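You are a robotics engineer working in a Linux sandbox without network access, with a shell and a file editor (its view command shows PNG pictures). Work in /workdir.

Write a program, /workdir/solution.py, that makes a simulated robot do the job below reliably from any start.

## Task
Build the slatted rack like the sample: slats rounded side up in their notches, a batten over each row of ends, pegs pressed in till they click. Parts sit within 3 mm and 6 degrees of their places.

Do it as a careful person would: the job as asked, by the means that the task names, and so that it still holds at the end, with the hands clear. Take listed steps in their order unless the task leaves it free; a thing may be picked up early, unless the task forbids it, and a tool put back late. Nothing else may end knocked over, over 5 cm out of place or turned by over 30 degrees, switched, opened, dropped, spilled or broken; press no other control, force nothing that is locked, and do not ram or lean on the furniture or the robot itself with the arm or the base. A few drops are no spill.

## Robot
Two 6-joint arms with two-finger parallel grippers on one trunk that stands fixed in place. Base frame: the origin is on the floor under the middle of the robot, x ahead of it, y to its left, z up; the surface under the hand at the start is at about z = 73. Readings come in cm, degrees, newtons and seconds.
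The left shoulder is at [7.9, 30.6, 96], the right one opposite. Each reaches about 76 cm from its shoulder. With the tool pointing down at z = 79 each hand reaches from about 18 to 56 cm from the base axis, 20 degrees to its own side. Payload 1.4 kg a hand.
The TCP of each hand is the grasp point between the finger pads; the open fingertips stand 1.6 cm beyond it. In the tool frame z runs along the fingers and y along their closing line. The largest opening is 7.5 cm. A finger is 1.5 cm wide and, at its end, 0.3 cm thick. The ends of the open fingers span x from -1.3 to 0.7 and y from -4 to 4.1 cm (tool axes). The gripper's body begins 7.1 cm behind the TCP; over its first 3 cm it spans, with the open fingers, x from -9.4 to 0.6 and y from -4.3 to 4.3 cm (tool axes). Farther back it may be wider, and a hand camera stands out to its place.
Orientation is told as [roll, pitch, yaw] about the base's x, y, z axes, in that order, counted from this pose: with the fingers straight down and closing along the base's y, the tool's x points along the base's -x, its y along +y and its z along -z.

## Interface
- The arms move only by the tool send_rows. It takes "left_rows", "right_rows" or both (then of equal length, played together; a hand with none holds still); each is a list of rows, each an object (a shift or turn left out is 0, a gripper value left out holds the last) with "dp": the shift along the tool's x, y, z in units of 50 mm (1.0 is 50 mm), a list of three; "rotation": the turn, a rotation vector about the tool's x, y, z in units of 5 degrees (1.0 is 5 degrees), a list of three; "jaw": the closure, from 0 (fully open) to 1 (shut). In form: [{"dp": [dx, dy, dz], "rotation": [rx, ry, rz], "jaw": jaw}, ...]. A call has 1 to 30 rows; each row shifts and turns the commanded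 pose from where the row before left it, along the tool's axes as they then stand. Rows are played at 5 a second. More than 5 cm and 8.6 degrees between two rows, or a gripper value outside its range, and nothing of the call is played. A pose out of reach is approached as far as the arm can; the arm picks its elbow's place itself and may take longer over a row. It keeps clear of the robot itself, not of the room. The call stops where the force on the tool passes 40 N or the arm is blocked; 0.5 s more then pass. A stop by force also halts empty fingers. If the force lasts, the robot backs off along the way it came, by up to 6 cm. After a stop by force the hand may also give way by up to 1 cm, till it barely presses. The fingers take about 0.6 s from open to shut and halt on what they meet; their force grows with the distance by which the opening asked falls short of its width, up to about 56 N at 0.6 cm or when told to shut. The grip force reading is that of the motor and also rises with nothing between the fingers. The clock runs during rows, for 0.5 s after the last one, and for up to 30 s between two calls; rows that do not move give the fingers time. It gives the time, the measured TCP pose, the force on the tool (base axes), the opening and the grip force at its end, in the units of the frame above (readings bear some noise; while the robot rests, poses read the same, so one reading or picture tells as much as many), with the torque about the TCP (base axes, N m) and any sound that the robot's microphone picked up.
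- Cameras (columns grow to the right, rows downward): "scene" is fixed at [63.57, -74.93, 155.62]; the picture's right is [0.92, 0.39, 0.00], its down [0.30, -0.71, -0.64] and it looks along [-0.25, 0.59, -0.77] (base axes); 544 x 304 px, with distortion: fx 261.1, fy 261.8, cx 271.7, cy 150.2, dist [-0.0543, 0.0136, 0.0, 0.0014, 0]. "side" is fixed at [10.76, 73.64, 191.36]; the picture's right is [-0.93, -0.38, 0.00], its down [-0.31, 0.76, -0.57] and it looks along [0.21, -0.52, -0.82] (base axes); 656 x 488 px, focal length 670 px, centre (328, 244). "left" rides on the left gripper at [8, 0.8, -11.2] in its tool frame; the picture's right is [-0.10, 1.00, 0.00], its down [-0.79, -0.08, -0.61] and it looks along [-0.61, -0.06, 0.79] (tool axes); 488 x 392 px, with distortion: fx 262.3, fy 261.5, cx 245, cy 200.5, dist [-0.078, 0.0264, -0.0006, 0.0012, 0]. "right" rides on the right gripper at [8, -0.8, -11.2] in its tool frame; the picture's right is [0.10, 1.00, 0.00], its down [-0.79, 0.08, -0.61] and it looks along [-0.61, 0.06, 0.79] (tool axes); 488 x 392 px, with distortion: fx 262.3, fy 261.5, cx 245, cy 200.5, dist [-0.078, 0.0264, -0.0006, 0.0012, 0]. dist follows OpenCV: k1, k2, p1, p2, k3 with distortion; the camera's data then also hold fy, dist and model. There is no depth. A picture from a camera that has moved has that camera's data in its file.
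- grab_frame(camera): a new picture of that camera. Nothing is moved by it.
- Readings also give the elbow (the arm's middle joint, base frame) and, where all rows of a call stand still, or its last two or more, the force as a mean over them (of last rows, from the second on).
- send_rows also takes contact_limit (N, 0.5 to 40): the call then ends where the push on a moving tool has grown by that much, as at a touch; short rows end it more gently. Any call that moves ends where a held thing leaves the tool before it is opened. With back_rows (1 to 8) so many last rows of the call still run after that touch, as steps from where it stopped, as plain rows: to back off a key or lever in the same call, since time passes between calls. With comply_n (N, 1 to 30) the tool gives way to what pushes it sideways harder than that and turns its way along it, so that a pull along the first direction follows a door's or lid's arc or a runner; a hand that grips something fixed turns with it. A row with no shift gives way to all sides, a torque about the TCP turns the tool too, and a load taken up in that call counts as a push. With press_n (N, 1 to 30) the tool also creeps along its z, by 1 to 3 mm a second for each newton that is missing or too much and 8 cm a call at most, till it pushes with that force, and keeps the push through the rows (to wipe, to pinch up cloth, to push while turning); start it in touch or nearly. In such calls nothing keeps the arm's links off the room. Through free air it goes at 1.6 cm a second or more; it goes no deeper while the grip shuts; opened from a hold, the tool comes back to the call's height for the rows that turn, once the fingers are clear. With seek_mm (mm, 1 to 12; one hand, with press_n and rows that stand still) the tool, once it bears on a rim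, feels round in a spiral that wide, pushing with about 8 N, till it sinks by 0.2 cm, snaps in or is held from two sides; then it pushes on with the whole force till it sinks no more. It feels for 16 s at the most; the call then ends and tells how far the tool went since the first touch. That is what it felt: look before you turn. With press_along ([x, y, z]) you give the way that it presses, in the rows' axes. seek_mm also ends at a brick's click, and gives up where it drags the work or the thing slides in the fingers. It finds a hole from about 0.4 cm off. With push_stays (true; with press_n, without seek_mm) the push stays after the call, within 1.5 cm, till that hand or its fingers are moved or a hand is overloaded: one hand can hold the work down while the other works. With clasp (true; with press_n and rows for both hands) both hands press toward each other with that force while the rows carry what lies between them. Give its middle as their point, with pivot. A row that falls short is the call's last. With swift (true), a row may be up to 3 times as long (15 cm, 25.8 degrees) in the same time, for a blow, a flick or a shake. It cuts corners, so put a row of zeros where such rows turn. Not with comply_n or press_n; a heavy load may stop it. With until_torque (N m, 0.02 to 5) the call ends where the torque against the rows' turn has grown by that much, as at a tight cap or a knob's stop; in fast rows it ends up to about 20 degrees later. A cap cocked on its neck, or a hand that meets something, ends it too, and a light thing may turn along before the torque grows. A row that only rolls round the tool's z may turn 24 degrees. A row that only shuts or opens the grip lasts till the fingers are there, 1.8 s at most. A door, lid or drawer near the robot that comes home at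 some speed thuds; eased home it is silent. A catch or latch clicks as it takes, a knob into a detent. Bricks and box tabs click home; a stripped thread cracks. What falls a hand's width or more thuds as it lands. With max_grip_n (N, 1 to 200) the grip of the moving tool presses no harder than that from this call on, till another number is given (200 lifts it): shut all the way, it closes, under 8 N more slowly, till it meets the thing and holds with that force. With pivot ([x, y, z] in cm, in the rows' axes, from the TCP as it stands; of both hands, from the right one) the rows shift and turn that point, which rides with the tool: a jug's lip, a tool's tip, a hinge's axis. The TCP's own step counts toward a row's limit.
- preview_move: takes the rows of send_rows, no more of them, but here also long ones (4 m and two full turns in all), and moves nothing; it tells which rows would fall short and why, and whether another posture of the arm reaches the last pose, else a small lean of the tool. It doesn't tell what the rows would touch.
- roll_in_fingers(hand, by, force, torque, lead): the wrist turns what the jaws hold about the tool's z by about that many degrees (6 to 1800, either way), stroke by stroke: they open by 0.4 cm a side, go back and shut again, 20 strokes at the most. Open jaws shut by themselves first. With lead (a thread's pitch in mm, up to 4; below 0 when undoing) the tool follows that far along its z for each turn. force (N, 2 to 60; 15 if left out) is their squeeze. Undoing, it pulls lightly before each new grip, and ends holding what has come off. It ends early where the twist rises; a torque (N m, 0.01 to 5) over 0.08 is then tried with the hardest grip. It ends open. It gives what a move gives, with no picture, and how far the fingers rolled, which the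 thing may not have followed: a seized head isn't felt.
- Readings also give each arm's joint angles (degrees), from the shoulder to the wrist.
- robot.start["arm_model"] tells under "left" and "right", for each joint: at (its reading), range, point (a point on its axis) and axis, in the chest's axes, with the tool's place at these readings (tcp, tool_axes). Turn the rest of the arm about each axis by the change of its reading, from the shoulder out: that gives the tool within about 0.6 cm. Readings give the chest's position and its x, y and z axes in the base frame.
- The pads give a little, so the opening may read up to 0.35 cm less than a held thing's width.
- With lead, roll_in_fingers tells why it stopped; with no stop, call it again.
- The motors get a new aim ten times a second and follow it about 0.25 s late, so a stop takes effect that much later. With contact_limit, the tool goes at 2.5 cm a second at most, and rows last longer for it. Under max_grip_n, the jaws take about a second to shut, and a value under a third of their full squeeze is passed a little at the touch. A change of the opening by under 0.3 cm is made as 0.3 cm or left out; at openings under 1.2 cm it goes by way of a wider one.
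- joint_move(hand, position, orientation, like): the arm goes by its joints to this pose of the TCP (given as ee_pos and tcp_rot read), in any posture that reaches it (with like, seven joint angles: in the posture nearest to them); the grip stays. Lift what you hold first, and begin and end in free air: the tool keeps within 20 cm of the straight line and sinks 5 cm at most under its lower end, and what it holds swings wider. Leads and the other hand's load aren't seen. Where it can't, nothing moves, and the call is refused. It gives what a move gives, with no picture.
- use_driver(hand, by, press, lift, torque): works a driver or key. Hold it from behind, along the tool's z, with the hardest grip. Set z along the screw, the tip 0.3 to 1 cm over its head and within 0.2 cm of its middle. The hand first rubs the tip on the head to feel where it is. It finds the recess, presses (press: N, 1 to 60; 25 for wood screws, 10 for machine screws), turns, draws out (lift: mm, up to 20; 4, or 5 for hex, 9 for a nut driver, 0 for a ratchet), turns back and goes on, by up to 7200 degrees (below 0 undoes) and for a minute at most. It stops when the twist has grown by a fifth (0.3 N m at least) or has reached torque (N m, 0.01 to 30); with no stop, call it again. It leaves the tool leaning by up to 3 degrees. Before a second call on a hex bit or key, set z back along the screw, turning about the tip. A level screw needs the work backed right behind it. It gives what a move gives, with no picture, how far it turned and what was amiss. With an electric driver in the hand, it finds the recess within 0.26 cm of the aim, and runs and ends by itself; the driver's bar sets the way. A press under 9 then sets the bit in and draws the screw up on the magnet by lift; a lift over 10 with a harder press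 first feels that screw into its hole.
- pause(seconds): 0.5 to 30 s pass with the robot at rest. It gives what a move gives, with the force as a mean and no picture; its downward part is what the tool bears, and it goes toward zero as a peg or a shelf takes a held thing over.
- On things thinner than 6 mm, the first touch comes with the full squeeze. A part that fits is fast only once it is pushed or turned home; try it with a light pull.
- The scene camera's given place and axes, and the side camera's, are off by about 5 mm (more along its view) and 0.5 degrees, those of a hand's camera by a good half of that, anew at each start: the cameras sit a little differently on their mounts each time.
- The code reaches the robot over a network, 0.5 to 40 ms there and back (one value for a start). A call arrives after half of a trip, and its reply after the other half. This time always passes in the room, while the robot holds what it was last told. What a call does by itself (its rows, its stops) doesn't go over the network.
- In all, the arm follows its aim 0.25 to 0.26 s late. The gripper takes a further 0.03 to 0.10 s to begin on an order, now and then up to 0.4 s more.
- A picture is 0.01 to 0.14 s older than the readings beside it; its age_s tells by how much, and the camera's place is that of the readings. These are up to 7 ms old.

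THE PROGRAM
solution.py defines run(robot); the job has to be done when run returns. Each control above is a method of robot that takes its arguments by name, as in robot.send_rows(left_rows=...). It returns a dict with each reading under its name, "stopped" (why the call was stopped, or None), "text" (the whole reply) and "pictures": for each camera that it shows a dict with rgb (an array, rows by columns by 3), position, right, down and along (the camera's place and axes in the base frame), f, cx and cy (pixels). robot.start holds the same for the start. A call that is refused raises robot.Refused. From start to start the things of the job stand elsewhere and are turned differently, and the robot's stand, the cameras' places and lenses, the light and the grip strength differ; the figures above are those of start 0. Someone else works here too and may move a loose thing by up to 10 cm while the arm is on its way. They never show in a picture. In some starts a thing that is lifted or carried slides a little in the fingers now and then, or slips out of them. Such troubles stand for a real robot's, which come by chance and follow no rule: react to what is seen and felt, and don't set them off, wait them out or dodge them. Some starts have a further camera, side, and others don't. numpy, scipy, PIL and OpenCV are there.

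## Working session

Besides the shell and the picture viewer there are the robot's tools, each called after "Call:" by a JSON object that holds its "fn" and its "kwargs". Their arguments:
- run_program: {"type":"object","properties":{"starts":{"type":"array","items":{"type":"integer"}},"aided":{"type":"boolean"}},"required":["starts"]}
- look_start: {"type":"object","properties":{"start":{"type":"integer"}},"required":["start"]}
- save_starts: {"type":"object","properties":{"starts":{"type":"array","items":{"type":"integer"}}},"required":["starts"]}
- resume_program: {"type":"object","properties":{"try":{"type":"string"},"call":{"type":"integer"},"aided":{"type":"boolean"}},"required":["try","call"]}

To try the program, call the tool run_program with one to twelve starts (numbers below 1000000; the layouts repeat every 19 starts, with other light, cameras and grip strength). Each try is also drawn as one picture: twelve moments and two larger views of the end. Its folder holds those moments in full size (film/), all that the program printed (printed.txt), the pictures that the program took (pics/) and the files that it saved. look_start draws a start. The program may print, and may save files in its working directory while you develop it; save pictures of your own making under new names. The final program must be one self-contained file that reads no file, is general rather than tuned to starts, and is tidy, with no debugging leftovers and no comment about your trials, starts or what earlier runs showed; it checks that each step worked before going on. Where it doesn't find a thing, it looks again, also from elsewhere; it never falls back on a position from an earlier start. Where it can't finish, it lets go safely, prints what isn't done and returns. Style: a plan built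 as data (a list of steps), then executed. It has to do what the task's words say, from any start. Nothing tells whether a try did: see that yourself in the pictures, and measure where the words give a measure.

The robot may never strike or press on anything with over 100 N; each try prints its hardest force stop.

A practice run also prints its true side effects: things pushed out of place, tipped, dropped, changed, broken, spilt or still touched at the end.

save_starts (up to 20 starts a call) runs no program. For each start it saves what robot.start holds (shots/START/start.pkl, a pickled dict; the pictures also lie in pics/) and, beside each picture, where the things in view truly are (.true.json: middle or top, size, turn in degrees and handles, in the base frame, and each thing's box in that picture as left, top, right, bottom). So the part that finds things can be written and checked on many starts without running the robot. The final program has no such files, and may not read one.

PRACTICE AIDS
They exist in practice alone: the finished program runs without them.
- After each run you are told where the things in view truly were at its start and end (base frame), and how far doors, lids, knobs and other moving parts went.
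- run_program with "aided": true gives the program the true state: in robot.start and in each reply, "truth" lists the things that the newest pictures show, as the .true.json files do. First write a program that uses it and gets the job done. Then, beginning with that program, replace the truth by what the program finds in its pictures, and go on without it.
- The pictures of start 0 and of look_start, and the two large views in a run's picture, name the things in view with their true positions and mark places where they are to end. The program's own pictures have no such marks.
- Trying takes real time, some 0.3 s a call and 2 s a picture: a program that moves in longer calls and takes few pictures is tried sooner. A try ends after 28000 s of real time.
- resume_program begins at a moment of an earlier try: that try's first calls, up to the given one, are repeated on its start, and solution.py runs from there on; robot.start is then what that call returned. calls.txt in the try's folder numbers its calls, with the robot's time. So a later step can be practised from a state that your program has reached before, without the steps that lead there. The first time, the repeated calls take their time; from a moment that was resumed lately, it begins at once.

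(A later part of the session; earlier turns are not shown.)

```bash
cd /workdir && cat src/d_arm.py src/e_bench.py
```

```text
# ---------------------------------------------------------------- the arms

class Chain:
    """The kinematics of one arm, as its motors tell them."""

    def __init__(self, model, chest):
        used = [0, 1, 3, 4, 5, 6]
        self.home = np.radians(model["at"])[used]
        self.limits = np.radians(model["range"])[used].T
        self.points = apply(chest, np.array(model["point"])[used])
        axes = np.array(model["axis"])[used] @ chest[:3, :3].T
        self.axes = axes / norm(axes, axis=1, keepdims=True)
        self.tool = chest @ pose(squared_up(np.array(model["tool_axes"]).T), model["tcp"])
        self.screws = np.zeros((6, 4, 4))
        for screw, point, axis in zip(self.screws, self.points, self.axes):
            screw[:3, :3], screw[:3, 3] = np.cross(np.eye(3), axis), np.cross(point, axis)

    def links(self, q):
        angle = (q - self.home)[:, None, None]
        steps = np.eye(4) + np.sin(angle) * self.screws
        steps += (1 - np.cos(angle)) * (self.screws @ self.screws)
        return np.array(list(itertools.accumulate(steps, np.matmul)))

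    def forward(self, q):
        return self.links(q)[-1] @ self.tool

    def jacobian(self, q):
        """The tool's pose and how it shifts and turns with each joint."""
        links = self.links(q)
        tool = links[-1] @ self.tool
        axes = (links[:, :3, :3] @ self.axes[:, :, None])[..., 0]
        points = (links[:, :3, :3] @ self.points[:, :, None])[..., 0] + links[:, :3, 3]
        return tool, np.vstack([np.cross(axes, tool[:3, 3] - points).T, axes.T])

    def solve(self, target, q):
        """The joint angles for a pose, sought from q, and by how much they miss it."""
        weight = np.array([1, 1, 1, 15, 15, 15])
        for _ in range(30):
            tool, jacobian = self.jacobian(q)
            rotation = cv2.Rodrigues(target[:3, :3] @ tool[:3, :3].T)[0][:, 0]
            error = np.r_[target[:3, 3] - tool[:3, 3], rotation] * weight
            jacobian = jacobian * weight[:, None]
            step = np.linalg.solve(jacobian.T @ jacobian + 0.3 * np.eye(6), jacobian.T @ error)
            last, q = q, np.clip(q + step * min(1, 0.4 / (abs(step).max() + 1e-12)), *self.limits)
            if abs(q - last).max() < 2e-5:
                break
        return q, norm(error)


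class Errors:
    """How the true joints and camera differ from the readings: learnt from pictures."""

    DOUBT = np.r_[np.radians([0.6, 0.6, 0.6, 2, 2, 3]),      # joint offsets
                  0.3, 0.3, 0.3, np.radians([0.4] * 3),      # camera mount
                  np.radians([0.05, 0.08, 0.3, 0.1])]        # give of three joints, play of the first
    USUAL = np.r_[np.zeros(12), np.radians([0.06, 0.06, 0.35, -0.15])]

    def __init__(self, chain, mount):
        self.chain, self.given_mount, self.values = chain, mount, self.USUAL

    def weight_torques(self, q):
        links = self.chain.links(q)
        points = (links[:, :3, :3] @ self.chain.points[:, :, None])[..., 0] + links[:, :3, 3]
        axis = links[1, :3, :3] @ self.chain.axes[1]
        hand = apply(links[-1] @ self.chain.tool, (-3, 0, -8))
        centres = np.array([points[1] + points[2], points[2] + points[3], points[3] + hand]) / 2
        centres, weights = np.vstack([centres, hand]), np.array([14, 10, 8, 9]) / 100
        lever = np.cross((0, 0, -1), axis)
        signs = self.chain.axes[1:4] @ self.chain.axes[1]
        return signs * [weights[i:] @ (centres[i:] - points[i + 1]) @ lever for i in range(3)]

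    def joint_errors(self, q, drive, values):
        errors = values[:6].copy()
        errors[1:4] += values[12:15] * self.weight_torques(q)
        errors[0] += values[15] * drive
        return errors

    def tool(self, q, drive=0.0, values=None):
        values = self.values if values is None else values
        return self.chain.forward(q + self.joint_errors(q, drive, values))

    def mount(self, values=None):
        return self.given_mount @ twist((self.values if values is None else values)[6:12])


FRICTION = np.radians([0.25, 0.75, 0.55, 0.42, 0.42, 0.38])
STIFFNESS = np.array([8000, 8000, 8000, 1000, 1000, 1000])       # N cm per radian
BRISK, EASY, SLOW = 1.0, 0.5, 0.12


def within(tolerance, one, other, points):
    """Whether the points of a body agree between two poses, to a tolerance for each axis."""
    return norm((apply(one, points) - apply(other, points)) / tolerance, axis=1).max() < 1


class Arm:
    """One arm: its readings (q), its commanded joint angles (aim) and what it holds (load)."""

    def __init__(self, robot, side):
        start = robot.start
        self.robot, self.side, self.sign = robot, side, 1 if side == "left" else -1
        chest = pose(squared_up(np.array(start["chest axes"]).T), start["chest position"])
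        self.chain = Chain(start["arm_model"][side], chest)
        self.q, self.drive, self.clicked = self.chain.home, 0.0, False
        self.read(start)
        picture = robot.grab_frame(camera=side)["pictures"][side]
        mount = inverse(self.chain.forward(self.q)) @ camera_pose(picture)
        self.errors = Errors(self.chain, mount)
        self.aim, self.lead = None, np.array([-FRICTION, FRICTION])
        self.load, self.hold = None, None

    def read(self, reply):
        angles = Rotation.from_euler("xyz", reply[f"{self.side}_tcp_rot"], degrees=True)
        self.note_tool(pose(angles.as_matrix(), reply[f"{self.side}_ee_pos"]) @ FINGERS_DOWN)
        self.opening, self.reply = reply[f"{self.side}_opening"], reply
        self.clicked |= bool(re.search("heard:.*(snap|click)", reply["text"]))

    def note_tool(self, tool):
        """Takes a reading of the tool; drive tells on which side the first joint's play lies."""
        last, self.q = self.q, self.chain.solve(tool, self.q)[0]
        self.drive = np.clip(self.drive + (self.q[0] - last[0]) / -Errors.USUAL[15], -1, 1)

    @property
    def tool(self):
        return self.errors.tool(self.q, self.drive)

    def joints_for(self, target):
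        """The readings at which the tool is truly at a pose, or None if it is out of reach."""
        offset = apply(target, (-4.4, 0, -16.6)) - self.chain.points[0]
        bearing = np.arctan2(offset[1], offset[0])
        ahead = target @ FINGERS_DOWN
        roll = (bearing - np.arctan2(-ahead[0, 1], ahead[1, 1]) + np.pi) % (2 * np.pi) - np.pi
        if norm(offset[:2]) > 62 or abs(roll) > 2.4:
            return None
        q, miss = self.chain.solve(target, np.array([bearing, 0.5, 1.6, 0.8, np.pi / 2, roll]))
        q = q - self.errors.joint_errors(q, 0, self.errors.values)
        return q if miss < 0.02 and self.slack(q) > 0 else None

    def slack(self, q):
        """How many degrees the joints are from their limits and the elbow from being straight."""
        low, high = self.chain.limits
        return np.degrees(min(*(q - low), *(high - q), (q[2] - 0.27) / 2)) - 3

    def send(self, rows, **options):
        self.read(self.robot.send_rows(**{f"{self.side}_rows": rows}, **options))
        if self.reply["stopped"] or "out of reach" in self.reply["text"]:
            self.aim = None
            raise Setback(f"{self.side} arm stopped: {self.reply['stopped'] or 'out of reach'}")

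    def play(self, aims, pace, opening=None):
        """Takes the command through these joint angles, easing into and out of each."""
        rows, limits = [], np.array([4, 0.14]) * pace
        for last, aim in zip([self.aim, *aims], aims):
            for count in itertools.count(1):
                shares = (1 - np.cos(np.linspace(0, np.pi, count + 1))) / 2
                poses = [self.chain.forward(last + (aim - last) * share) for share in shares]
                steps = np.array([untwist(inverse(a) @ b) for a, b in zip(poses, poses[1:])])
                if (norm(steps.reshape(-1, 2, 3), axis=2) < limits).all():
                    break
            rows += [{"dp": list(s[:3] / 5), "rotation": list(np.degrees(s[3:]) / 5)} for s in steps]
        if opening is not None:
            rows[0]["jaw"] = 1 - opening / FULL_OPENING
        self.aim = aims[-1]
        for i in range(0, len(rows), 30):
            self.send(rows[i:i + 30])

    def reach(self, goals, pace, opening=None, touching=False):
        """Leads the joints to these goals in turn, commanding them beyond by what friction holds.

        What they then still lack teaches the lead for next time, unless the hand touches a thing.
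        """
        play = self.errors.values[15] * np.eye(6)[0]
        aims, last, drive = [], self.q, self.drive
        for goal in goals:
            way = np.clip((goal - last - play * drive) / 0.001, -1, 1)
            drive += abs(way[0]) * (np.sign(way[0]) - drive)
            lead = self.lead.mean(0) + way * (self.lead[1] - self.lead[0]) / 2
            aims += [last + lead, goal - play * drive + lead]
            last = goal - play * drive
        self.play(aims, pace, opening)
        if not touching:
            lack = np.clip(last - self.q, -0.01, 0.01)
            self.lead += lack * (0.45 + 0.15 * np.array([-way, way]))

    def move(self, targets, pace=SLOW, **options):
        """Moves the tool through poses that lie a few centimetres apart at the most."""
        goals = [self.joints_for(target) for target in targets]
        if any(goal is None for goal in goals):
            raise Setback(f"the {self.side} arm does not reach")
        self.reach(goals, pace, **options)

    def settle(self, target, points, tolerance):
        """Moves on to a pose till these points (in tool axes) read within the tolerance."""
        for _ in range(4):
            if not within(tolerance, self.tool, target, points):
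                self.move([target])

    def push(self, force):
        """Commands the soft joints beyond their readings by what it takes to push straight down."""
        bend = -force * self.chain.jacobian(self.q)[1][2] / STIFFNESS
        self.play([self.q + self.lead.mean(0) + np.tanh(bend / FRICTION) * FRICTION + bend], 0.2)

    def grip(self, opening, **options):
        still = {"dp": [0, 0, 0]}
        self.send([{**still, "jaw": 1 - opening / FULL_OPENING}, still, still], **options)

    def go_by_joints(self, tool):
        """Moves through free air to a pose as it reads, after which the command is known."""
        angles = Rotation.from_matrix((tool @ FINGERS_DOWN)[:3, :3]).as_euler("xyz", degrees=True)
        self.read(self.robot.joint_move(hand=self.side, position=list(tool[:3, 3]),
                                        orientation=list(angles),
                                        like=self.reply[f"{self.side}_joint angles"]))
        self.aim = self.chain.solve(tool, self.q)[0]

    def back_off(self, height):
        """Rises into free air and takes up the command anew, as after a stop."""
        if self.tool[2, 3] < height:
            self.send([{"dp": list(self.tool[2, :3] * 0.2)}] * 4)
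        self.go_by_joints(self.chain.forward(self.q))

    def look(self):
        picture = self.robot.grab_frame(camera=self.side)["pictures"][self.side]
        self.note_tool(camera_pose(picture) @ inverse(self.errors.given_mount))
        return Sight(self, picture)


class Sight(View):
    """A hand camera's view, with the readings that it was taken at."""

    def __init__(self, arm, picture):
        super().__init__(picture, None)
        self.arm, self.q, self.drive, self.opening = arm, arm.q, arm.drive, arm.opening
        self.place()

    def place(self):
        self.tool, mount = self.arm.errors.tool(self.q, self.drive), self.arm.errors.mount()
        self.pose = self.tool @ mount
        hand = finger_solids(self.opening, FINGER) + [PALM]
        self.hidden = self.cover([apply(inverse(mount), solid) for solid in hand])

# ---------------------------------------------------------------- the bench

class Place:
    """Where a part belongs, in the frame's axes."""

    def __init__(self, name, kind, where):
        self.name, self.kind, self.pose = name, kind, where


SLAT_PLACES = [Place(f"slat {i + 1} from the right", kind, shift(0, y, NOTCH_FLOOR))
               for i, (kind, y) in enumerate(zip(PATTERN, NOTCH_Y))]
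ROWS, SIDES = {"far": HOLE_X, "near": -HOLE_X}, {"right": -HOLE_Y, "left": HOLE_Y}
BATTEN_PLACES = [Place(f"{row} batten", "batten", shift(x, 0, FRAME_TOP) @ turn("z", 90))
                 for row, x in ROWS.items()]
PEG_PLACES = [Place(f"{row} {side} peg", "peg",
                    shift(x, y, FRAME_TOP + BATTEN_TOP + PEG_HEAD) @ turn("y", 90))
              for row, x in ROWS.items() for side, y in SIDES.items()]
PLACES = SLAT_PLACES + BATTEN_PLACES + PEG_PLACES

TABLE_GUESS, WORK_AREA, CLUTTER_CELL, CLUTTER_HEIGHT = 73.0, ((12, 85), (-70, 70)), 0.5, 4.0
FRAME_BARS = [((x, -17.6, 0), (x + 2.8, 17.6, FRAME_TOP)) for x in (-10, 7.2)]
FRAME_BARS += [((-10, y, 0), (10, y + 2.55, FRAME_TOP)) for y in (-17.6, 15.05)]
SAMPLE = [((x, -21, 0), (35, 21, top)) for x, top in ((11.5, 7), (15, 13), (19, 25))]


def skin(low, high, gap=1.6):
    """Points all over the faces of a box."""
    points = box(*(np.linspace(a, b, int((b - a) / gap) + 2) for a, b in zip(low, high)))
    return points[(np.isclose(points, low) | np.isclose(points, high)).any(1)]


HAND_BODY = np.vstack([skin((-9.4, -4.4, -13), (0.6, 4.4, -7)), skin((-9, -3.5, -27), (0, 3.5, -13), 4),
                       skin((7, -2.2, -13.1), (9.8, 2.2, -10.3)), skin((1, -1, -13), (6, 1, -11))])
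ONE_FINGER = Shape(finger_solids(0, FINGER)[:len(FINGER) - 1], (1, 1, 1), gap=0.6)


def finger_points(opening):
    points = np.vstack([ONE_FINGER.points, ONE_FINGER.corners]) + (0, opening / 2, 0)
    return np.vstack([points, points * (1, -1, 1)])


class Room:
    """The obstacles on the bench as they stand now, but for those that are meant to be touched."""

    def __init__(self, bench, without=()):
        boxes = [(bench.frame.pose, *bounds) for bounds in FRAME_BARS + SAMPLE]
        boxes += [(thing.pose, thing.shape.corners.min(0), thing.shape.corners.max(0))
                  for thing in bench.things(without) if thing.kind != "frame"]
        poses, lows, highs = map(np.array, zip(*boxes))
        self.inverses = np.array([inverse(where) for where in poses])
        self.middles, self.halves = (highs + lows)[:, None] / 2, (highs - lows)[:, None] / 2
        self.table, self.clutter = bench.table, bench.clutter

    def clearance(self, points, table=True):
        """How far the nearest of these points is from an obstacle."""
        local = points @ self.inverses[:, :3, :3].transpose(0, 2, 1) + self.inverses[:, None, :3, 3]
        beyond = abs(local - self.middles) - self.halves
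        boxes = (norm(beyond.clip(0), axis=2) + beyond.max(2).clip(None, 0)).min()
        cells = ((points[:, :2] - np.min(WORK_AREA, 1)) / CLUTTER_CELL).round().astype(int)
        heights = points[:, 2] - self.table
        clutter = np.hypot(self.clutter[tuple(cells.clip(0, np.array(self.clutter.shape) - 1).T)],
                           (heights - CLUTTER_HEIGHT).clip(0)).min()
        return min(boxes, clutter, heights.min() if table else np.inf)

    def gap(self, tool, opening, load=None):
        """The clearance of a hand with what it holds."""
        points = finger_points(opening)
        if load:
            points = np.vstack([points, apply(load.pose, load.shape.points[::4])])
        return min(self.clearance(apply(tool, points)), self.clearance(apply(tool, HAND_BODY)) - 0.3)


class Bench:
    """All that is known of the work: the frame, the parts built into it and the loose ones."""

    def __init__(self, robot):
        self.arms = [Arm(robot, "right"), Arm(robot, "left")]
        self.frame, self.built, self.loose, self.done = None, {}, [], set()
        self.table, self.outline, self.clutter = TABLE_GUESS, None, None

    def things(self, without=()):
        built = [Thing(place.kind, self.frame.pose @ where)
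                 for place, where in self.built.items() if place not in without]
        return [thing for thing in (self.frame, *built, *self.loose) if thing and thing not in without]

    def level_frame(self):
        """Forgets the tilt that the frame seemed to have from the last hand pose."""
        self.frame.pose = self.lying("frame", *self.frame.centre[:2], heading(self.frame.pose)).pose

    def lying(self, kind, x, y, yaw):
        """A thing of this kind as it would lie on the table."""
        rest = shift(z=0.96) @ turn("y", 6) if kind == "peg" else np.eye(4)
        return Thing(kind, shift(x, y, self.table) @ turn("z", yaw) @ rest)


# ---------------------------------------------------------------- getting about

MARGIN = 1.5


def parked(arm):
    return hand_pose((28, 36 * arm.sign, 100))


def route(room, arm, start, end, opening, detours=5):
    """Joint angles that lead from start to end, with detours over whatever is in the way."""
    def gap(q):
        return room.gap(arm.errors.tool(q), opening, arm.load)

    path = np.linspace(start, end, 3 + int(abs(end - start).max() / 0.04))
    gaps = np.array([gap(q) for q in path])
    if gaps.min() > min(MARGIN, gaps[0], gaps[-1]) - 0.3:
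        return [end]
    tool = arm.errors.tool(path[gaps.argmin()])
    inward = np.r_[arm.chain.points[0, :2] - tool[:2, 3], 0]
    for length, share in itertools.product((2, 4, 6, 9, 12, 16, 20) if detours else (), (0, 0.5, 1)):
        via = arm.joints_for(shift(*length * (share * inward / norm(inward) + (0, 0, 1))) @ tool)
        if via is not None and gap(via) > MARGIN + 1:
            return (route(room, arm, start, via, opening, detours - 1)
                    + route(room, arm, via, end, opening, detours - 1))
    raise Setback(f"no free way for the {arm.side} arm")


def travel(bench, arm, target, opening=None):
    """Takes an arm to a pose in free air, after parking the other one."""
    for other in bench.arms:
        if other is not arm and norm(other.tool[:3, 3] - parked(other)[:3, 3]) > 8:
            way = route(Room(bench), other, other.q, other.joints_for(parked(other)), other.opening)
            other.reach(way, BRISK)
    goal = arm.joints_for(target)
    if goal is None:
        raise Setback(f"the {arm.side} arm does not reach")
    way = route(Room(bench), arm, arm.q, goal, max(arm.opening, opening or 0))
    arm.reach(way, EASY if arm.load else BRISK, opening)


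# ---------------------------------------------------------------- taking stock

LOOKOUTS = [[((26, 40, 100), 10, 0), ((42, 44, 98), 10, 12), ((40, 14, 98), -10, 12), ((26, 12, 100), -10, 0)],
            [((24, 52, 97), 35, 8), ((40, 30, 100), 0, 15), ((36, 2, 99), -30, 15), ((20, 22, 97), -25, 0)]]
GAUGING = [((-12, 8, 13), 0, 15), ((-10, 14, 10), -25, 45), ((-8, 16, 13), -70, 15), ((-6, 20, 17), -35, 5)]
FIT_FLOOR = np.r_[[0.03] * 3, np.radians([0.12] * 3)]


def sided(arm, position, yaw, lean):
    """A pose that is given for the left hand, mirrored for the right one."""
    return hand_pose(np.multiply(position, (1, arm.sign, 1)), yaw * arm.sign, lean)


def look_around(bench, lookouts):
    sights = []
    for arm in bench.arms:
        for lookout in lookouts:
            arm.reach([arm.joints_for(sided(arm, *lookout))], BRISK, opening=0)
            sights.append(arm.look())
        arm.reach([arm.joints_for(parked(arm))], BRISK)
    return sights


def weigh(sight, seen, floor):
    """A sighting for the calibration: the thing's pose in camera axes and the weights of it."""
    spread = np.linalg.inv(seen.certainty + 1e-6 * np.eye(6)) + np.diag(floor ** 2)
    return sight, seen.kind, inverse(sight.pose) @ seen.pose, np.linalg.cholesky(np.linalg.inv(spread)).T


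def calibrate(bench, sightings):
    """Finds the errors of the arms, and the frame's pose, with which all sightings agree."""
    start = shift(*bench.frame.centre[:2], TABLE_GUESS) @ turn("z", heading(bench.frame.pose))

    def unpack(x):
        values = Errors.USUAL + x[4:].reshape(2, -1) * Errors.DOUBT
        return dict(zip(bench.arms, values)), start @ twist([*x[:3], 0, 0, x[3]])

    def misfit(x):
        values, frame = unpack(x)
        parts = [x[2:3], x[4:]]
        for sight, kind, seen, weights in sightings:
            errors, own = sight.arm.errors, values[sight.arm]
            thing = inverse(errors.tool(sight.q, sight.drive, own)) @ frame if kind == "frame" else np.eye(4)
            parts.append(weights @ untwist(inverse(errors.mount(own) @ seen) @ thing))
        return np.concatenate(parts)

    guess = [(arm.errors.values - Errors.USUAL) / Errors.DOUBT for arm in bench.arms]
    best = least_squares(misfit, np.r_[np.zeros(4), np.ravel(guess)], loss="soft_l1", f_scale=2.5, max_nfev=8)
    values, bench.frame.pose = unpack(best.x)
    bench.table = bench.frame.centre[2]
    for arm in bench.arms:
        arm.errors.values = values[arm]


def find_frame(bench, sights):
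    """Looks for the frame in each sight by itself; gives the sightings."""
    sightings, best = [], 0
    for sight in sights:
        for x, y, yaw, _ in spot([sight], "frame", [], bench.table + 2.5, ((30, 75), (-30, 30)), 1):
            guess = bench.lying("frame", x, y, yaw)
            seen = fit(sight, guess, [], (1, 1, 1, 3, 3, 3), 10)
            if seen.score > 0.5:
                sightings.append(weigh(sight, seen, FIT_FLOOR))
            if seen.score > max(best, 0.5):
                bench.frame, best = seen, seen.score
    if not sightings:
        raise Setback("the frame is not to be seen")
    return sightings


def gauge_arms(bench, sightings):
    """Calibrates both arms from close looks at the frame and at their own fingertips."""
    calibrate(bench, sightings)
    for arm in bench.arms:
        for spot_near_frame in GAUGING:
            target = shift(*bench.frame.centre) @ sided(arm, *spot_near_frame)
            if arm.joints_for(target) is None or Room(bench).gap(target, FULL_OPENING) < 3:
                continue
            travel(bench, arm, target, FULL_OPENING)
            sight = arm.look()
            frame = fit(sight, bench.frame, [], (1, 1, 1, 3, 3, 3), 14)
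            sight.hidden = sight.cover([])
            tips = fit(sight, Thing("fingertips", sight.tool), [], (0.3, 0.3, 0.3, 0.4, 0.4, 0.4), 14)
            sightings += [weigh(sight, seen, FIT_FLOOR * looseness)
                          for seen, looseness in ((frame, 1), (tips, 2)) if seen.score > 0.55]
            calibrate(bench, sightings)
        if sum(sight.arm is arm and kind == "frame" for sight, kind, *_ in sightings) < 3:
            raise Setback(f"the {arm.side} camera sees too little of the frame")


def best_fit(sights, thing, others, doubt, reach):
    """A thing as it is fitted in the better of the two sights that show it best."""
    def merit(sight):
        corners = apply(inverse(sight.pose) @ thing.pose, thing.shape.corners)
        return sight.shows(corners).mean() ** 3 / norm(corners.mean(0))

    fits = [fit(sight, thing, others, doubt, reach) for sight in sorted(sights, key=merit)[-2:]]
    return max(fits, key=lambda seen: seen.score)


def lying_doubt(kind, slip):
    """How far a thing on the table may be from where it is thought to be."""
    return slip, slip, 0.3, 0.7, 6 if kind == "peg" else 0.7, 10 * slip


def list_built_parts(bench, sights):
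    """Fits the frame anew, and each part that is in or near its place."""
    frame = best_fit(sights, bench.frame, bench.things([bench.frame, *bench.loose]), (1, 1, 0.1, 0.3, 0.3, 3), 7)
    bench.frame = frame
    if frame.score < 0.45:
        find_frame(bench, sights)
    bench.level_frame()
    for place in PLACES:
        guess = Thing(place.kind, bench.frame.pose @ bench.built.pop(place, place.pose))
        seen = best_fit(sights, guess, bench.things(bench.loose), (0.2, 0.2, 0.2, 1, 1, 1), 4)
        note("built", name=place.name, score=seen.score)
        if seen.score > 0.5:
            bench.built[place] = inverse(bench.frame.pose) @ seen.pose


def list_loose_parts(bench, sights):
    bench.loose = []
    for kind in ("batten", "green slat", "pale slat", "peg"):
        wanted = sum(place.kind == kind and place not in bench.built for place in PLACES)
        found = []
        for x, y, yaw, likelihood in spot(sights, kind, bench.things(), bench.table + 0.8, WORK_AREA, 2 * wanted):
            seen = best_fit(sights, bench.lying(kind, x, y, yaw), bench.things(), lying_doubt(kind, 1), 7)
            found.append((likelihood * (0.5 + seen.score), seen))
            note("spotted", kind=kind, x=x, y=y, yaw=yaw, likelihood=likelihood, score=seen.score)
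        found.sort(key=lambda entry: -entry[0])
        bench.loose += [seen for merit, seen in found[:wanted] if merit > 0.6]


def chart_clutter(bench, sights):
    """Maps how far each spot of the table is from anything coloured that is not a known part."""
    grid = floor_grid(WORK_AREA, CLUTTER_CELL, bench.table + 1.5)
    charts = np.array([chart(sight, norm(sight.hues(sight.image) - TABLE_HUE, axis=2) - 0.45, grid, bench.things()) for sight in sights])
    coloured = ((charts > 0).sum(0) > 2 * (charts < 0).sum(0)).astype(np.uint8)
    coloured = cv2.morphologyEx(coloured, cv2.MORPH_OPEN, np.ones((4, 4), np.uint8))
    bench.clutter = cv2.distanceTransform(1 - coloured, cv2.DIST_L2, 3) * CLUTTER_CELL


def take_stock(bench):
    """Looks the table over, from other places too if need be, till all parts are found."""
    sights = []
    for lookouts in LOOKOUTS:
        sights += look_around(bench, lookouts)
        if bench.outline is None:
            bench.clutter = np.full((1, 1), np.inf)
            gauge_arms(bench, find_frame(bench, sights))
            for sight in sights:
                sight.place()
        list_built_parts(bench, sights)
        list_loose_parts(bench, sights)
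        chart_clutter(bench, sights)
        if bench.outline is None:
            corners = np.vstack([apply(thing.pose, thing.shape.corners) for thing in bench.things()])
            bench.outline = ConvexHull(corners[:, :2]).equations
        if len(bench.loose) + len(bench.built) == len(PLACES):
            return
```

```bash
cd /workdir && cat src/f_steps.py
```

```text
# ---------------------------------------------------------------- taking and putting down

HOVER, SPARE, TIPS = 4.5, 1.3, np.array([(0, 0, 1.6), (3, 0, 1.6), (0, 3, 1.6)])


class Grip:
    """A way to take a thing off the table: how far along it, from which end and how leant."""

    def __init__(self, along, flip, lean, height, cost):
        self.along, self.flip, self.lean, self.height, self.cost = along, flip, lean, height, cost

    def tool(self, thing):
        tool = hand_pose((0, 0, 0), heading(thing.pose) + self.flip, self.lean)
        lowest = apply(tool, ONE_FINGER.corners)[:, 2].min()
        pad = apply(thing.pose @ turn("z", self.flip), (self.along, 0, 0))
        tool[:3, 3] = pad - apply(tool, (-0.2, 0, 0.9))
        tool[2, 3] = pad[2] + self.height - lowest
        return tool


SLAT_GRIPS = [Grip(along, flip, lean, 0.1, abs(along + 4) + abs(lean - 22) / 5)
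              for along in (-4, -5, -7.5) for flip in (0, 180) for lean in (12, 22, 32, 42, 50)]
GRIPS = {"green slat": SLAT_GRIPS, "pale slat": SLAT_GRIPS,
         "batten": [Grip(-10.5, flip, lean, 0.2, abs(lean - 20) / 10)
                    for flip in (0, 180) for lean in (10, 20, 30, 40)],
         "peg": [Grip(0, flip, lean, -0.85, abs(lean + 39) / 10 if flip else 4 + abs(lean) / 10)
                 for flip in (0, 180) for lean in (-39, -30, -10, 10, 30)]}


def above(where, height=HOVER):
    return shift(z=height) @ where


def cheapest(options):
    """The option with the least cost (its first entry), or None if none is possible."""
    return min((option for option in options if option[0] < np.inf), key=lambda o: o[0], default=None)


def strain(arm, room, tool, opening):
    """How awkward a pose is for an arm; infinite if the arm cannot get there."""
    q = arm.joints_for(tool)
    if q is None:
        return np.inf
    body = room.clearance(apply(tool, HAND_BODY))
    fingers = room.clearance(apply(tool, finger_points(opening)), table=False)
    if body < 0.4 or fingers < 0.1 or arm.joints_for(above(tool)) is None:
        return np.inf
    return max(0, 10 - arm.slack(q)) + 2 * max(0, 1 - body) + 4 * max(0, 0.4 - fingers)


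def takes(room, thing, ways):
    """Those of the ways (cost, arm, grip) in which a thing can be taken, with their whole cost."""
    for cost, arm, grip in ways:
        cost += strain(arm, room, grip.tool(thing), WIDTH[thing.kind] + SPARE)
        if cost < np.inf:
            yield cost, arm, grip


def see_loose(bench, arm, thing, slip):
    """Looks at a loose thing and notes where it lies."""
    seen = fit(arm.look(), thing, bench.things([thing]), lying_doubt(thing.kind, slip), 20 if slip > 0.3 else 7)
    if seen.score < 0.4:
        raise Setback(f"the {thing.kind} is not where it was")
    thing.pose = seen.pose


def pick(bench, arm, thing, grip):
    width = WIDTH[thing.kind]
    travel(bench, arm, above(grip.tool(thing)), width + SPARE)
    see_loose(bench, arm, thing, 0.7)
    arm.move([above(grip.tool(thing), 2.4)], EASY)
    see_loose(bench, arm, thing, 0.3)
    arm.settle(above(grip.tool(thing), 0.5), TIPS, 0.2)
    arm.move([grip.tool(thing)], touching=True)
    arm.grip(0)
    if not width - 0.5 < arm.opening < width + 0.2:
        arm.grip(width + SPARE)
        raise Setback(f"the fingers missed the {thing.kind}")
    bench.loose.remove(thing)
    held = inverse(arm.tool) @ thing.pose
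    held[1] = 0, np.sign(held[1, 1]), 0, 0
    arm.load, arm.hold = Thing(thing.kind, pose(squared_up(held[:3, :3]), held[:3, 3])), grip
    arm.move([above(arm.tool, 1), above(arm.tool)], 0.3)
    see_load(bench, arm, arm.look(), settled=False)


def see_load(bench, arm, sight, settled=True):
    """Notes how the load lies in the fingers, seeking farther if it seems to have slid.

    Tells whether it was seen.
    """
    held, others = Thing(arm.load.kind, sight.tool @ arm.load.pose), bench.things()
    tilt = 8 if held.kind == "peg" else 3
    seen = fit(sight, held, others, (0.1, 0.03, 0.1, 0.3, tilt / 6, 0.1), 4) if settled else held
    if seen.score < 0.6:
        seen = max(seen, fit(sight, held, others, (0.3, 0.1, 0.3, 1, tilt, 0.7), 10), key=lambda t: t.score)
    if seen.score > 0.3:
        arm.load.pose = inverse(sight.tool) @ seen.pose
    return seen.score > 0.3


def let_go(arm, spare=SPARE):
    """Opens the fingers and lifts them clear; gives the load as it then lies."""
    thing = Thing(arm.load.kind, arm.tool @ arm.load.pose)
    arm.load = None
    arm.grip(WIDTH[thing.kind] + spare)
    arm.move([above(arm.tool, 1.8), above(arm.tool)], 0.3, touching=True)
    return thing


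def put_down(bench, arm, spot):
    tool = arm.hold.tool(spot)
    depth = bench.table - apply(tool @ arm.load.pose, arm.load.shape.corners)[:, 2].min()
    travel(bench, arm, above(tool, HOVER + max(depth, 0)))
    arm.move([above(tool, max(depth, 0) + 0.6)], 0.3)
    arm.move([above(tool, max(depth - 0.1, 0))], touching=True)
    bench.loose.append(let_go(arm))


def free_spots(bench, room, kind, near):
    """A thing of this kind laid in turn at each free spot of the table, the nearest first."""
    spots = floor_grid(WORK_AREA, 4, 1).reshape(-1, 3)
    spots = spots[(spots @ bench.outline.T).max(1) < -3, :2]
    for (x, y), yaw in itertools.product(sorted(spots, key=lambda spot: norm(spot - near[:2])),
                                         range(0, 360 if kind == "peg" else 180, 30)):
        thing = bench.lying(kind, x, y, yaw)
        points = apply(thing.pose, thing.shape.points[::4])
        on_table = (np.c_[points[:, :2], np.ones(len(points))] @ bench.outline.T).max() < 0
        in_frame = (abs(apply(inverse(bench.frame.pose), thing.centre)[:2]) < FRAME_HALF).all()
        if on_table and not in_frame and room.clearance(points, table=False) > 2.5:
            yield thing


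def lay_handier(bench, thing, wanted):
    """Lays a thing so that one of the wanted ways takes it, or else between the two arms."""
    room = Room(bench, [thing])
    ways = list(takes(room, thing, [(grip.cost, arm, grip) for grip in GRIPS[thing.kind] for arm in bench.arms]))
    ways = sorted(ways, key=lambda way: way[0])[:6]
    front = apply(bench.frame.pose, (-FRAME_HALF[0] - 5, 0, 0))
    options = []
    for number, spot in enumerate(free_spots(bench, room, thing.kind, front)):
        then = cheapest(takes(room, spot, wanted))
        first = cheapest(takes(room, spot, ways)) if then or not options else None
        if first:
            options.append((first[0] + (then[0] if then else 100), *first[1:], spot))
        if len(options) > 6 or number > 500:
            break
    if not options:
        raise Setback(f"the {thing.kind} is out of reach")
    _, arm, grip, spot = cheapest(options)
    note("relay", side=arm.side, costs=[round(o[0], 1) for o in options], lean=grip.lean, flip=grip.flip, to=spot.centre, yaw=heading(spot.pose), number=number)
    pick(bench, arm, thing, grip)
    put_down(bench, arm, spot)


def best_seat(bench, arm, room, seats, load):
    """The seat (of the pairs of cost and pose) to which an arm best brings a load."""
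    return cheapest((cost + strain(arm, room, bench.frame.pose @ seat @ inverse(load.pose), WIDTH[load.kind]), seat)
                    for cost, seat in seats)


def fetch(bench, kind, seats):
    """Takes a part so that one of the seats is in reach, laying it handier first if need be."""
    for _ in range(4):
        options, wanted = [], {}
        parts = sorted((thing for thing in bench.loose if thing.kind == kind), key=lambda t: t.centre[1])
        for rank, thing in enumerate(parts):
            room, wanted[thing] = Room(bench, [thing]), []
            for grip, arm in itertools.product(GRIPS[kind], bench.arms):
                seat = best_seat(bench, arm, room, seats, Thing(kind, inverse(grip.tool(thing)) @ thing.pose))
                wanted[thing] += [(grip.cost + seat[0], arm, grip)] if seat else []
            way = cheapest(takes(room, thing, wanted[thing]))
            if way:
                note("fetch", side=way[1].side, cost=way[0], along=way[2].along, lean=way[2].lean)
                pick(bench, way[1], thing, way[2])
                seat = best_seat(bench, way[1], Room(bench), seats, way[1].load)
                if not seat:
                    raise Setback(f"the {kind} lies badly in the fingers")
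                return way[1], seat[1]
        if not parts or not wanted[parts[-1]]:
            raise Setback(f"no {kind} can be brought to its place")
        lay_handier(bench, parts[-1], sorted(wanted[parts[-1]], key=lambda way: way[0])[:4])
    raise Setback(f"no {kind} lies handy")


# ---------------------------------------------------------------- working by eye

def held_things(sight):
    load = sight.arm.load
    return [Thing(load.kind, sight.tool @ load.pose)] if load else []


def see_frame(bench, sight, moved=None):
    """Fits the frame, together with the battens on it unless they have just been moved."""
    fixed = [place for place in BATTEN_PLACES if place in bench.built and place is not moved]
    riders = [Thing("batten", bench.frame.pose @ bench.built[place]) for place in fixed]
    others = bench.things([bench.frame, *fixed]) + held_things(sight)
    seen = fit(sight, bench.frame, others, (0.5, 0.5, 0.4, 1.2, 1.2, 1.2), 10, riders)
    if seen.score < 0.3:
        raise Setback("the frame is not where it was")
    bench.frame.pose = seen.pose


def see_built(bench, sight, place, doubt, reach=10):
    """Notes how a part lies on the frame."""
    guess = Thing(place.kind, bench.frame.pose @ bench.built[place])
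    seen = fit(sight, guess, bench.things([place]) + held_things(sight), doubt, reach)
    if seen.score < 0.3:
        raise Setback(f"the {place.name} is not to be seen")
    bench.built[place] = inverse(bench.frame.pose) @ seen.pose


def watch(bench, arm):
    """Looks at the frame and the load together; gives the load's pose in the frame's axes."""
    sight = arm.look()
    see_frame(bench, sight)
    if not see_load(bench, arm, sight):
        raise Setback(f"the {arm.load.kind} is not to be seen in the fingers")
    return inverse(bench.frame.pose) @ sight.tool @ arm.load.pose


def holding_at(bench, arm, where):
    """The tool's pose when its load is at a pose in the frame's axes."""
    return bench.frame.pose @ where @ inverse(arm.load.pose)


def steer(bench, arm, where, points, tolerance):
    """Brings these points of the load to where they belong, by eye."""
    for _ in range(3):
        now = watch(bench, arm)
        note("steer", miss=apply(now, points) - apply(where, points))
        if within(tolerance, now, where, points):
            return
        arm.settle(holding_at(bench, arm, where), apply(arm.load.pose, points), 0.8 * np.array(tolerance))


# ---------------------------------------------------------------- the slats

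SLAT_ENDS, NOTCH_DEPTH = box((-SLAT_HALF, SLAT_HALF), [0], [0]), FRAME_TOP - NOTCH_FLOOR


def seat_slat(bench, place):
    """Dips the near end into its notch, draws it against the wall and lowers the far end."""
    if place in bench.built:
        return
    arm, seat = fetch(bench, place.kind, [(0, above(place.pose, 0.4) @ turn("z", flip)) for flip in (0, 180)])

    def slat(ahead, near, far):
        slope = turn("y", np.degrees((near - far) / (2 * SLAT_HALF)))
        return shift(ahead, 0, (near + far) / 2) @ place.pose @ slope @ pose(seat[:3, :3])

    start = slat(0.4, NOTCH_DEPTH + 0.4, NOTCH_DEPTH + 1.5)
    travel(bench, arm, holding_at(bench, arm, above(start, 1.5)))
    for _ in range(5):
        steer(bench, arm, start, SLAT_ENDS, (0.35, 0.15, 0.3))
        way = (slat(0.4, 0.5, NOTCH_DEPTH + 0.4), slat(-0.5, 0.5, NOTCH_DEPTH + 0.4),
               slat(-0.5, 0.35, 0), slat(0, 0.15, 0.1))
        arm.move([holding_at(bench, arm, where) for where in way], touching=True)
        miss = apply(watch(bench, arm), SLAT_ENDS) - apply(slat(0, 0, 0), SLAT_ENDS)
        note("peck", miss=miss)
        if miss[:, 2].max() < NOTCH_DEPTH - 0.4:
            break
        arm.move([holding_at(bench, arm, where) for where in (way[0], start)], touching=True)
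    else:
        raise Setback("the slat does not go into its notches")
    let_go(arm, 0.5)
    bench.built[place] = place.pose
    sight = arm.look()
    see_frame(bench, sight)
    see_built(bench, sight, place, (0.2, 0.2, 0.3, 3, 2, 1))
    note("seated", miss=apply(bench.built[place], SLAT_ENDS) - apply(place.pose, SLAT_ENDS))


# ---------------------------------------------------------------- the battens

BATTEN_HOLES = box((-HOLE_Y, HOLE_Y), [0], [0])
FINGERTIP = Shape(finger_solids(0, FINGER[:2]), (1, 1, 1), gap=0.1)
VANTAGES = [((-7, 0, 16), -15, 3), ((-9, 3, 16), -20, 8), ((-12, 8, 15), -25, 15), ((-16, 10, 13), -25, 25)]
PUSH_Y = 11.6                    # between the two outermost slats


def batten_holes(bench, place):
    """Where the right and the left hole of a batten are, in the frame's axes."""
    holes = apply(bench.built[place], BATTEN_HOLES)
    return holes[holes[:, 1].argsort()]


def move_holes(bench, place, holes):
    """Notes that a batten has been moved so that its holes are about here."""
    along = holes[1] - holes[0]
    bench.built[place] = shift(*holes.mean(0)) @ turn("z", np.degrees(np.arctan2(along[1], along[0])))


def survey_batten(bench, arm, place, slip):
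    """Notes how a batten lies, from where the camera has the whole frame in view."""
    bench.level_frame()
    vantages = (bench.frame.pose @ sided(arm, *vantage) for vantage in VANTAGES)
    travel(bench, arm, next(tool for tool in vantages if arm.joints_for(tool) is not None))
    sight = arm.look()
    for doubt, reach in ((slip, 20 if slip > 0.3 else 7), (0.1, 3)):
        see_frame(bench, sight, place)
        see_built(bench, sight, place, (doubt, doubt, 0.02, 0.1, 0.05, 3 * doubt), reach)
    note("batten", miss=batten_holes(bench, place) - apply(place.pose, BATTEN_HOLES))


def touching_pose(point, way, yaw, lean):
    """The tool's pose when its shut fingertips, going this way, meet a point of a batten's side."""
    tool = hand_pose((0, 0, 0), yaw, lean)
    tips = apply(tool, FINGERTIP.corners[FINGERTIP.corners[:, 2] > 1])
    tip = tips[tips @ way > (tips @ way).max() - 0.2].mean(0)
    points = apply(tool, FINGERTIP.points) - tip
    overhang = (points[points[:, 2] < BATTEN_TOP / 2] @ way).max()
    return shift(*point - tip - overhang * way) @ tool


def next_push(bench, place):
    """The point, direction and length of the push that a batten needs most, in the frame's axes."""
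    holes = batten_holes(bench, place) + (0, 0, BATTEN_TOP / 2)
    lack = apply(place.pose, BATTEN_HOLES) - holes
    along = (holes[1] - holes[0]) / (2 * HOLE_Y)
    end = abs(lack[:, 0]).argmax()
    if abs(lack[end, 0]) < min(0.5, abs(lack[0, 1])):
        way = along * np.sign(lack[0, 1])
        return holes.mean(0) - BATTEN_HALF * way, way, abs(lack[0, 1])
    way = np.array([along[1], -along[0], 0]) * np.sign(lack[end, 0])
    side = holes[end] - way * WIDTH["batten"] / 2
    point = side + along * (np.sign(side[1]) * PUSH_Y - side[1]) / along[1]
    length = min(abs(lack[end, 0]), abs(lack[1 - end, 0]) + 2.5)
    return point, np.array([np.sign(way[0]), 0, 0]), length * (HOLE_Y + PUSH_Y) / (2 * HOLE_Y)


def push_batten(bench, place):
    room, (point, way, length) = Room(bench, [place]), next_push(bench, place)

    def stroke(yaw, lean):
        touch = touching_pose(point, way, yaw, lean)
        return [bench.frame.pose @ shift(*way * distance) @ touch for distance in (-0.7, length)]

    best = cheapest((sum(strain(arm, room, tool, 0) for tool in stroke(yaw, lean)) + abs(yaw) / 20 + lean / 20,
                     arm, yaw, lean)
                    for arm in bench.arms for yaw in (-30, -15, 0, 15, 30) for lean in (8, 20, 30, 40, 50))
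    if not best:
        raise Setback(f"the {place.name} is out of reach")
    _, arm, yaw, lean = best
    note("push", side=arm.side, cost=best[0], yaw=yaw, lean=lean, point=point, way=way, length=length)
    travel(bench, arm, above(stroke(yaw, lean)[0], 2.5), 0)
    see_frame(bench, arm.look())
    start, end = stroke(yaw, lean)
    arm.settle(start, TIPS[:1], 0.15)
    arm.move([blend(start, end, 1 - 0.05 / (length + 0.7))])
    holes = batten_holes(bench, place)
    shares = np.ones(2) if abs(way[1]) > 0.5 else (holes[:, 1] * point[1] > 0) * 2 * HOLE_Y / (HOLE_Y + PUSH_Y)
    move_holes(bench, place, holes + shares[:, None] * length * way)
    back = blend(end, start, 0.7 / (length + 0.7))
    arm.move([back, above(back, 2.5)], 0.3)
    survey_batten(bench, arm, place, 0.5)


def lay_batten(bench, place):
    """Lays a batten across the frame as near to its place as the hand reaches, and pushes it home."""
    if place not in bench.built:
        shorts = np.arange(0, 13, 1.5) if place.pose[0, 3] > 0 else [0]
        arm, seat = fetch(bench, "batten", [(short / 2, shift(-short, 0, 0.1) @ place.pose @ turn("z", flip))
                                            for short in shorts for flip in (0, 180)])
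        travel(bench, arm, holding_at(bench, arm, above(seat, 2.5)))
        steer(bench, arm, above(seat, 0.4), BATTEN_HOLES, (0.2, 0.2, 0.4))
        arm.move([holding_at(bench, arm, above(seat, -0.2))], touching=True)
        let_go(arm)
        bench.built[place] = above(seat, -0.1)
        survey_batten(bench, arm, place, 0.3)
    for pushes in range(24):
        tolerance = 0.3 if pushes < 14 else 0.45
        if abs(batten_holes(bench, place) - apply(place.pose, BATTEN_HOLES)).max() < tolerance:
            return
        push_batten(bench, place)
    raise Setback(f"the {place.name} does not come over its holes")


# ---------------------------------------------------------------- the pegs

PEG_POINT = np.array([(PEG_TIP, 0, 0)])
DECK = FRAME_TOP + BATTEN_TOP


FEELING = [(0, 0), (0, 0)] + [(0.25 * np.cos(angle), 0.25 * np.sin(angle)) for angle in np.arange(5) * 2.5]
ENTERED, GIVE = BATTEN_TOP + 0.45, 0.033          # depth of a tip that is in the frame; cm per newton


def bear_down(arm, forces, enough):
    """Pushes straight down with these forces in turn till it is enough, and eases off again."""
    for force in forces:
        arm.push(force)
        if enough(force):
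            break
    for share in (0.5, 0):
        arm.push(share * force)


def tip_depth(bench, arm):
    """How far below the top of the battens the tip of a held peg is."""
    tip = apply(inverse(bench.frame.pose) @ arm.tool @ arm.load.pose, PEG_POINT)[0]
    note("tip", at=np.r_[abs(tip[:2]) - (HOLE_X, HOLE_Y), tip[2] - DECK], F=arm.reply[arm.side + "_ft_force"])
    return DECK - tip[2]


def stand_peg(bench, place):
    """Leads a peg's tip into the batten's hole, feels for the frame's hole with it and lets go."""
    if place in bench.built:
        return
    batten = min(BATTEN_PLACES, key=lambda other: abs(other.pose[0, 3] - place.pose[0, 3]))
    arm, seat = fetch(bench, "peg", [(0, above(place.pose, 0.7) @ turn("x", angle)) for angle in range(0, 360, 15)])
    note("seat", yaw=heading(holding_at(bench, arm, seat) @ FINGERS_DOWN), q=np.degrees(arm.joints_for(holding_at(bench, arm, seat))))
    socket, end = place.pose[:2, 3], int(place.pose[1, 3] > 0)

    def peg(spot, depth):
        return pose(seat[:3, :3], (*spot, DECK + PEG_TIP - depth))

    def sinks(spot, depth, forces):
        arm.move([holding_at(bench, arm, peg(spot, depth))], touching=True)
        if tip_depth(bench, arm) < depth - 0.2:
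            bear_down(arm, forces, lambda force: tip_depth(bench, arm) - GIVE * force > depth)
        return tip_depth(bench, arm) > depth - 0.2

    def finds_socket():
        for number, offset in enumerate(FEELING):
            arm.move([holding_at(bench, arm, peg(socket + offset, 0.7))], touching=True)
            arm.settle(holding_at(bench, arm, peg(socket + offset, 0.7)), apply(arm.load.pose, PEG_POINT), (0.15, 0.15, 0.3))
            arm.move([holding_at(bench, arm, peg(socket + offset, 1.4))], touching=True)
            bear_down(arm, range(2, 15 + 2 * number, 2), lambda force: tip_depth(bench, arm) - GIVE * force > ENTERED + 0.1)
            if tip_depth(bench, arm) > ENTERED:
                return True

    for _ in range(3):
        survey_batten(bench, arm, batten, 0.4)
        hole = batten_holes(bench, batten)[end, :2]
        travel(bench, arm, holding_at(bench, arm, peg(hole, -2.5)))
        steer(bench, arm, peg(hole, -0.4), PEG_POINT, (0.15, 0.15, 0.25))
        if sinks(hole, 0.6, (0.7, 1.4, 2)) and finds_socket():
            break
        arm.move([above(arm.tool, 1), above(arm.tool, 2.5)], touching=True)
    else:
        raise Setback("the peg does not go into its hole")
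    holes = batten_holes(bench, batten)
    holes[end, :2] = socket
    move_holes(bench, batten, holes)
    bench.built[place] = peg(socket, tip_depth(bench, arm))
    let_go(arm)
    see_peg(bench, arm, place)


def see_peg(bench, arm, place):
    """Looks at a peg in its hole; gives how far its head stands off the batten."""
    sight = arm.look()
    see_frame(bench, sight)
    see_built(bench, sight, place, (0.4, 0.1, 0.1, 1, 2, 2), 14)
    note("peg", miss=bench.built[place][:3, 3] - place.pose[:3, 3])
    return bench.built[place][2, 3] - place.pose[2, 3]


def press_peg(bench, place):
    """Presses on a peg's head with shut fingers, harder and harder till it clicks."""
    room = Room(bench, [place])

    def pressing(yaw, lean):
        head = apply(bench.built[place], (-PEG_HEAD, 0, 0))
        return bench.frame.pose @ hand_pose(head, yaw, lean) @ shift(-0.45, 0, -1.6)

    best = cheapest((strain(arm, room, above(pressing(yaw, lean), -0.8), 0) + abs(lean - 10) / 5 + abs(yaw) / 60, arm, yaw, lean)
                    for arm in bench.arms for yaw in range(-45, 46, 15) for lean in (10, 16, 22, 28, 35, 42))
    if not best:
        raise Setback(f"the {place.name} is out of reach")
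    _, arm, yaw, lean = best
    note("press", side=arm.side, cost=best[0], yaw=yaw, lean=lean)
    travel(bench, arm, above(pressing(yaw, lean), 2.5), 0)
    see_peg(bench, arm, place)
    arm.settle(above(pressing(yaw, lean), 0.4), TIPS[:1], (0.15, 0.15, 0.3))
    arm.move([above(pressing(yaw, lean), -0.3)], touching=True)
    arm.clicked = False

    def enough(force):
        note("pushed", force=force, at=apply(inverse(bench.frame.pose) @ arm.tool, (0.45, 0, 1.6)) - place.pose[:3, 3], F=arm.reply[arm.side + "_ft_force"], c=arm.clicked)
        return arm.clicked

    bear_down(arm, range(3, 34, 3), enough)
    arm.move([above(arm.tool, 1), above(pressing(yaw, lean), 2.5)], 0.3, touching=True)
    if see_peg(bench, arm, place) > 0.3 or not arm.clicked:
        raise Setback(f"the {place.name} did not click")
```

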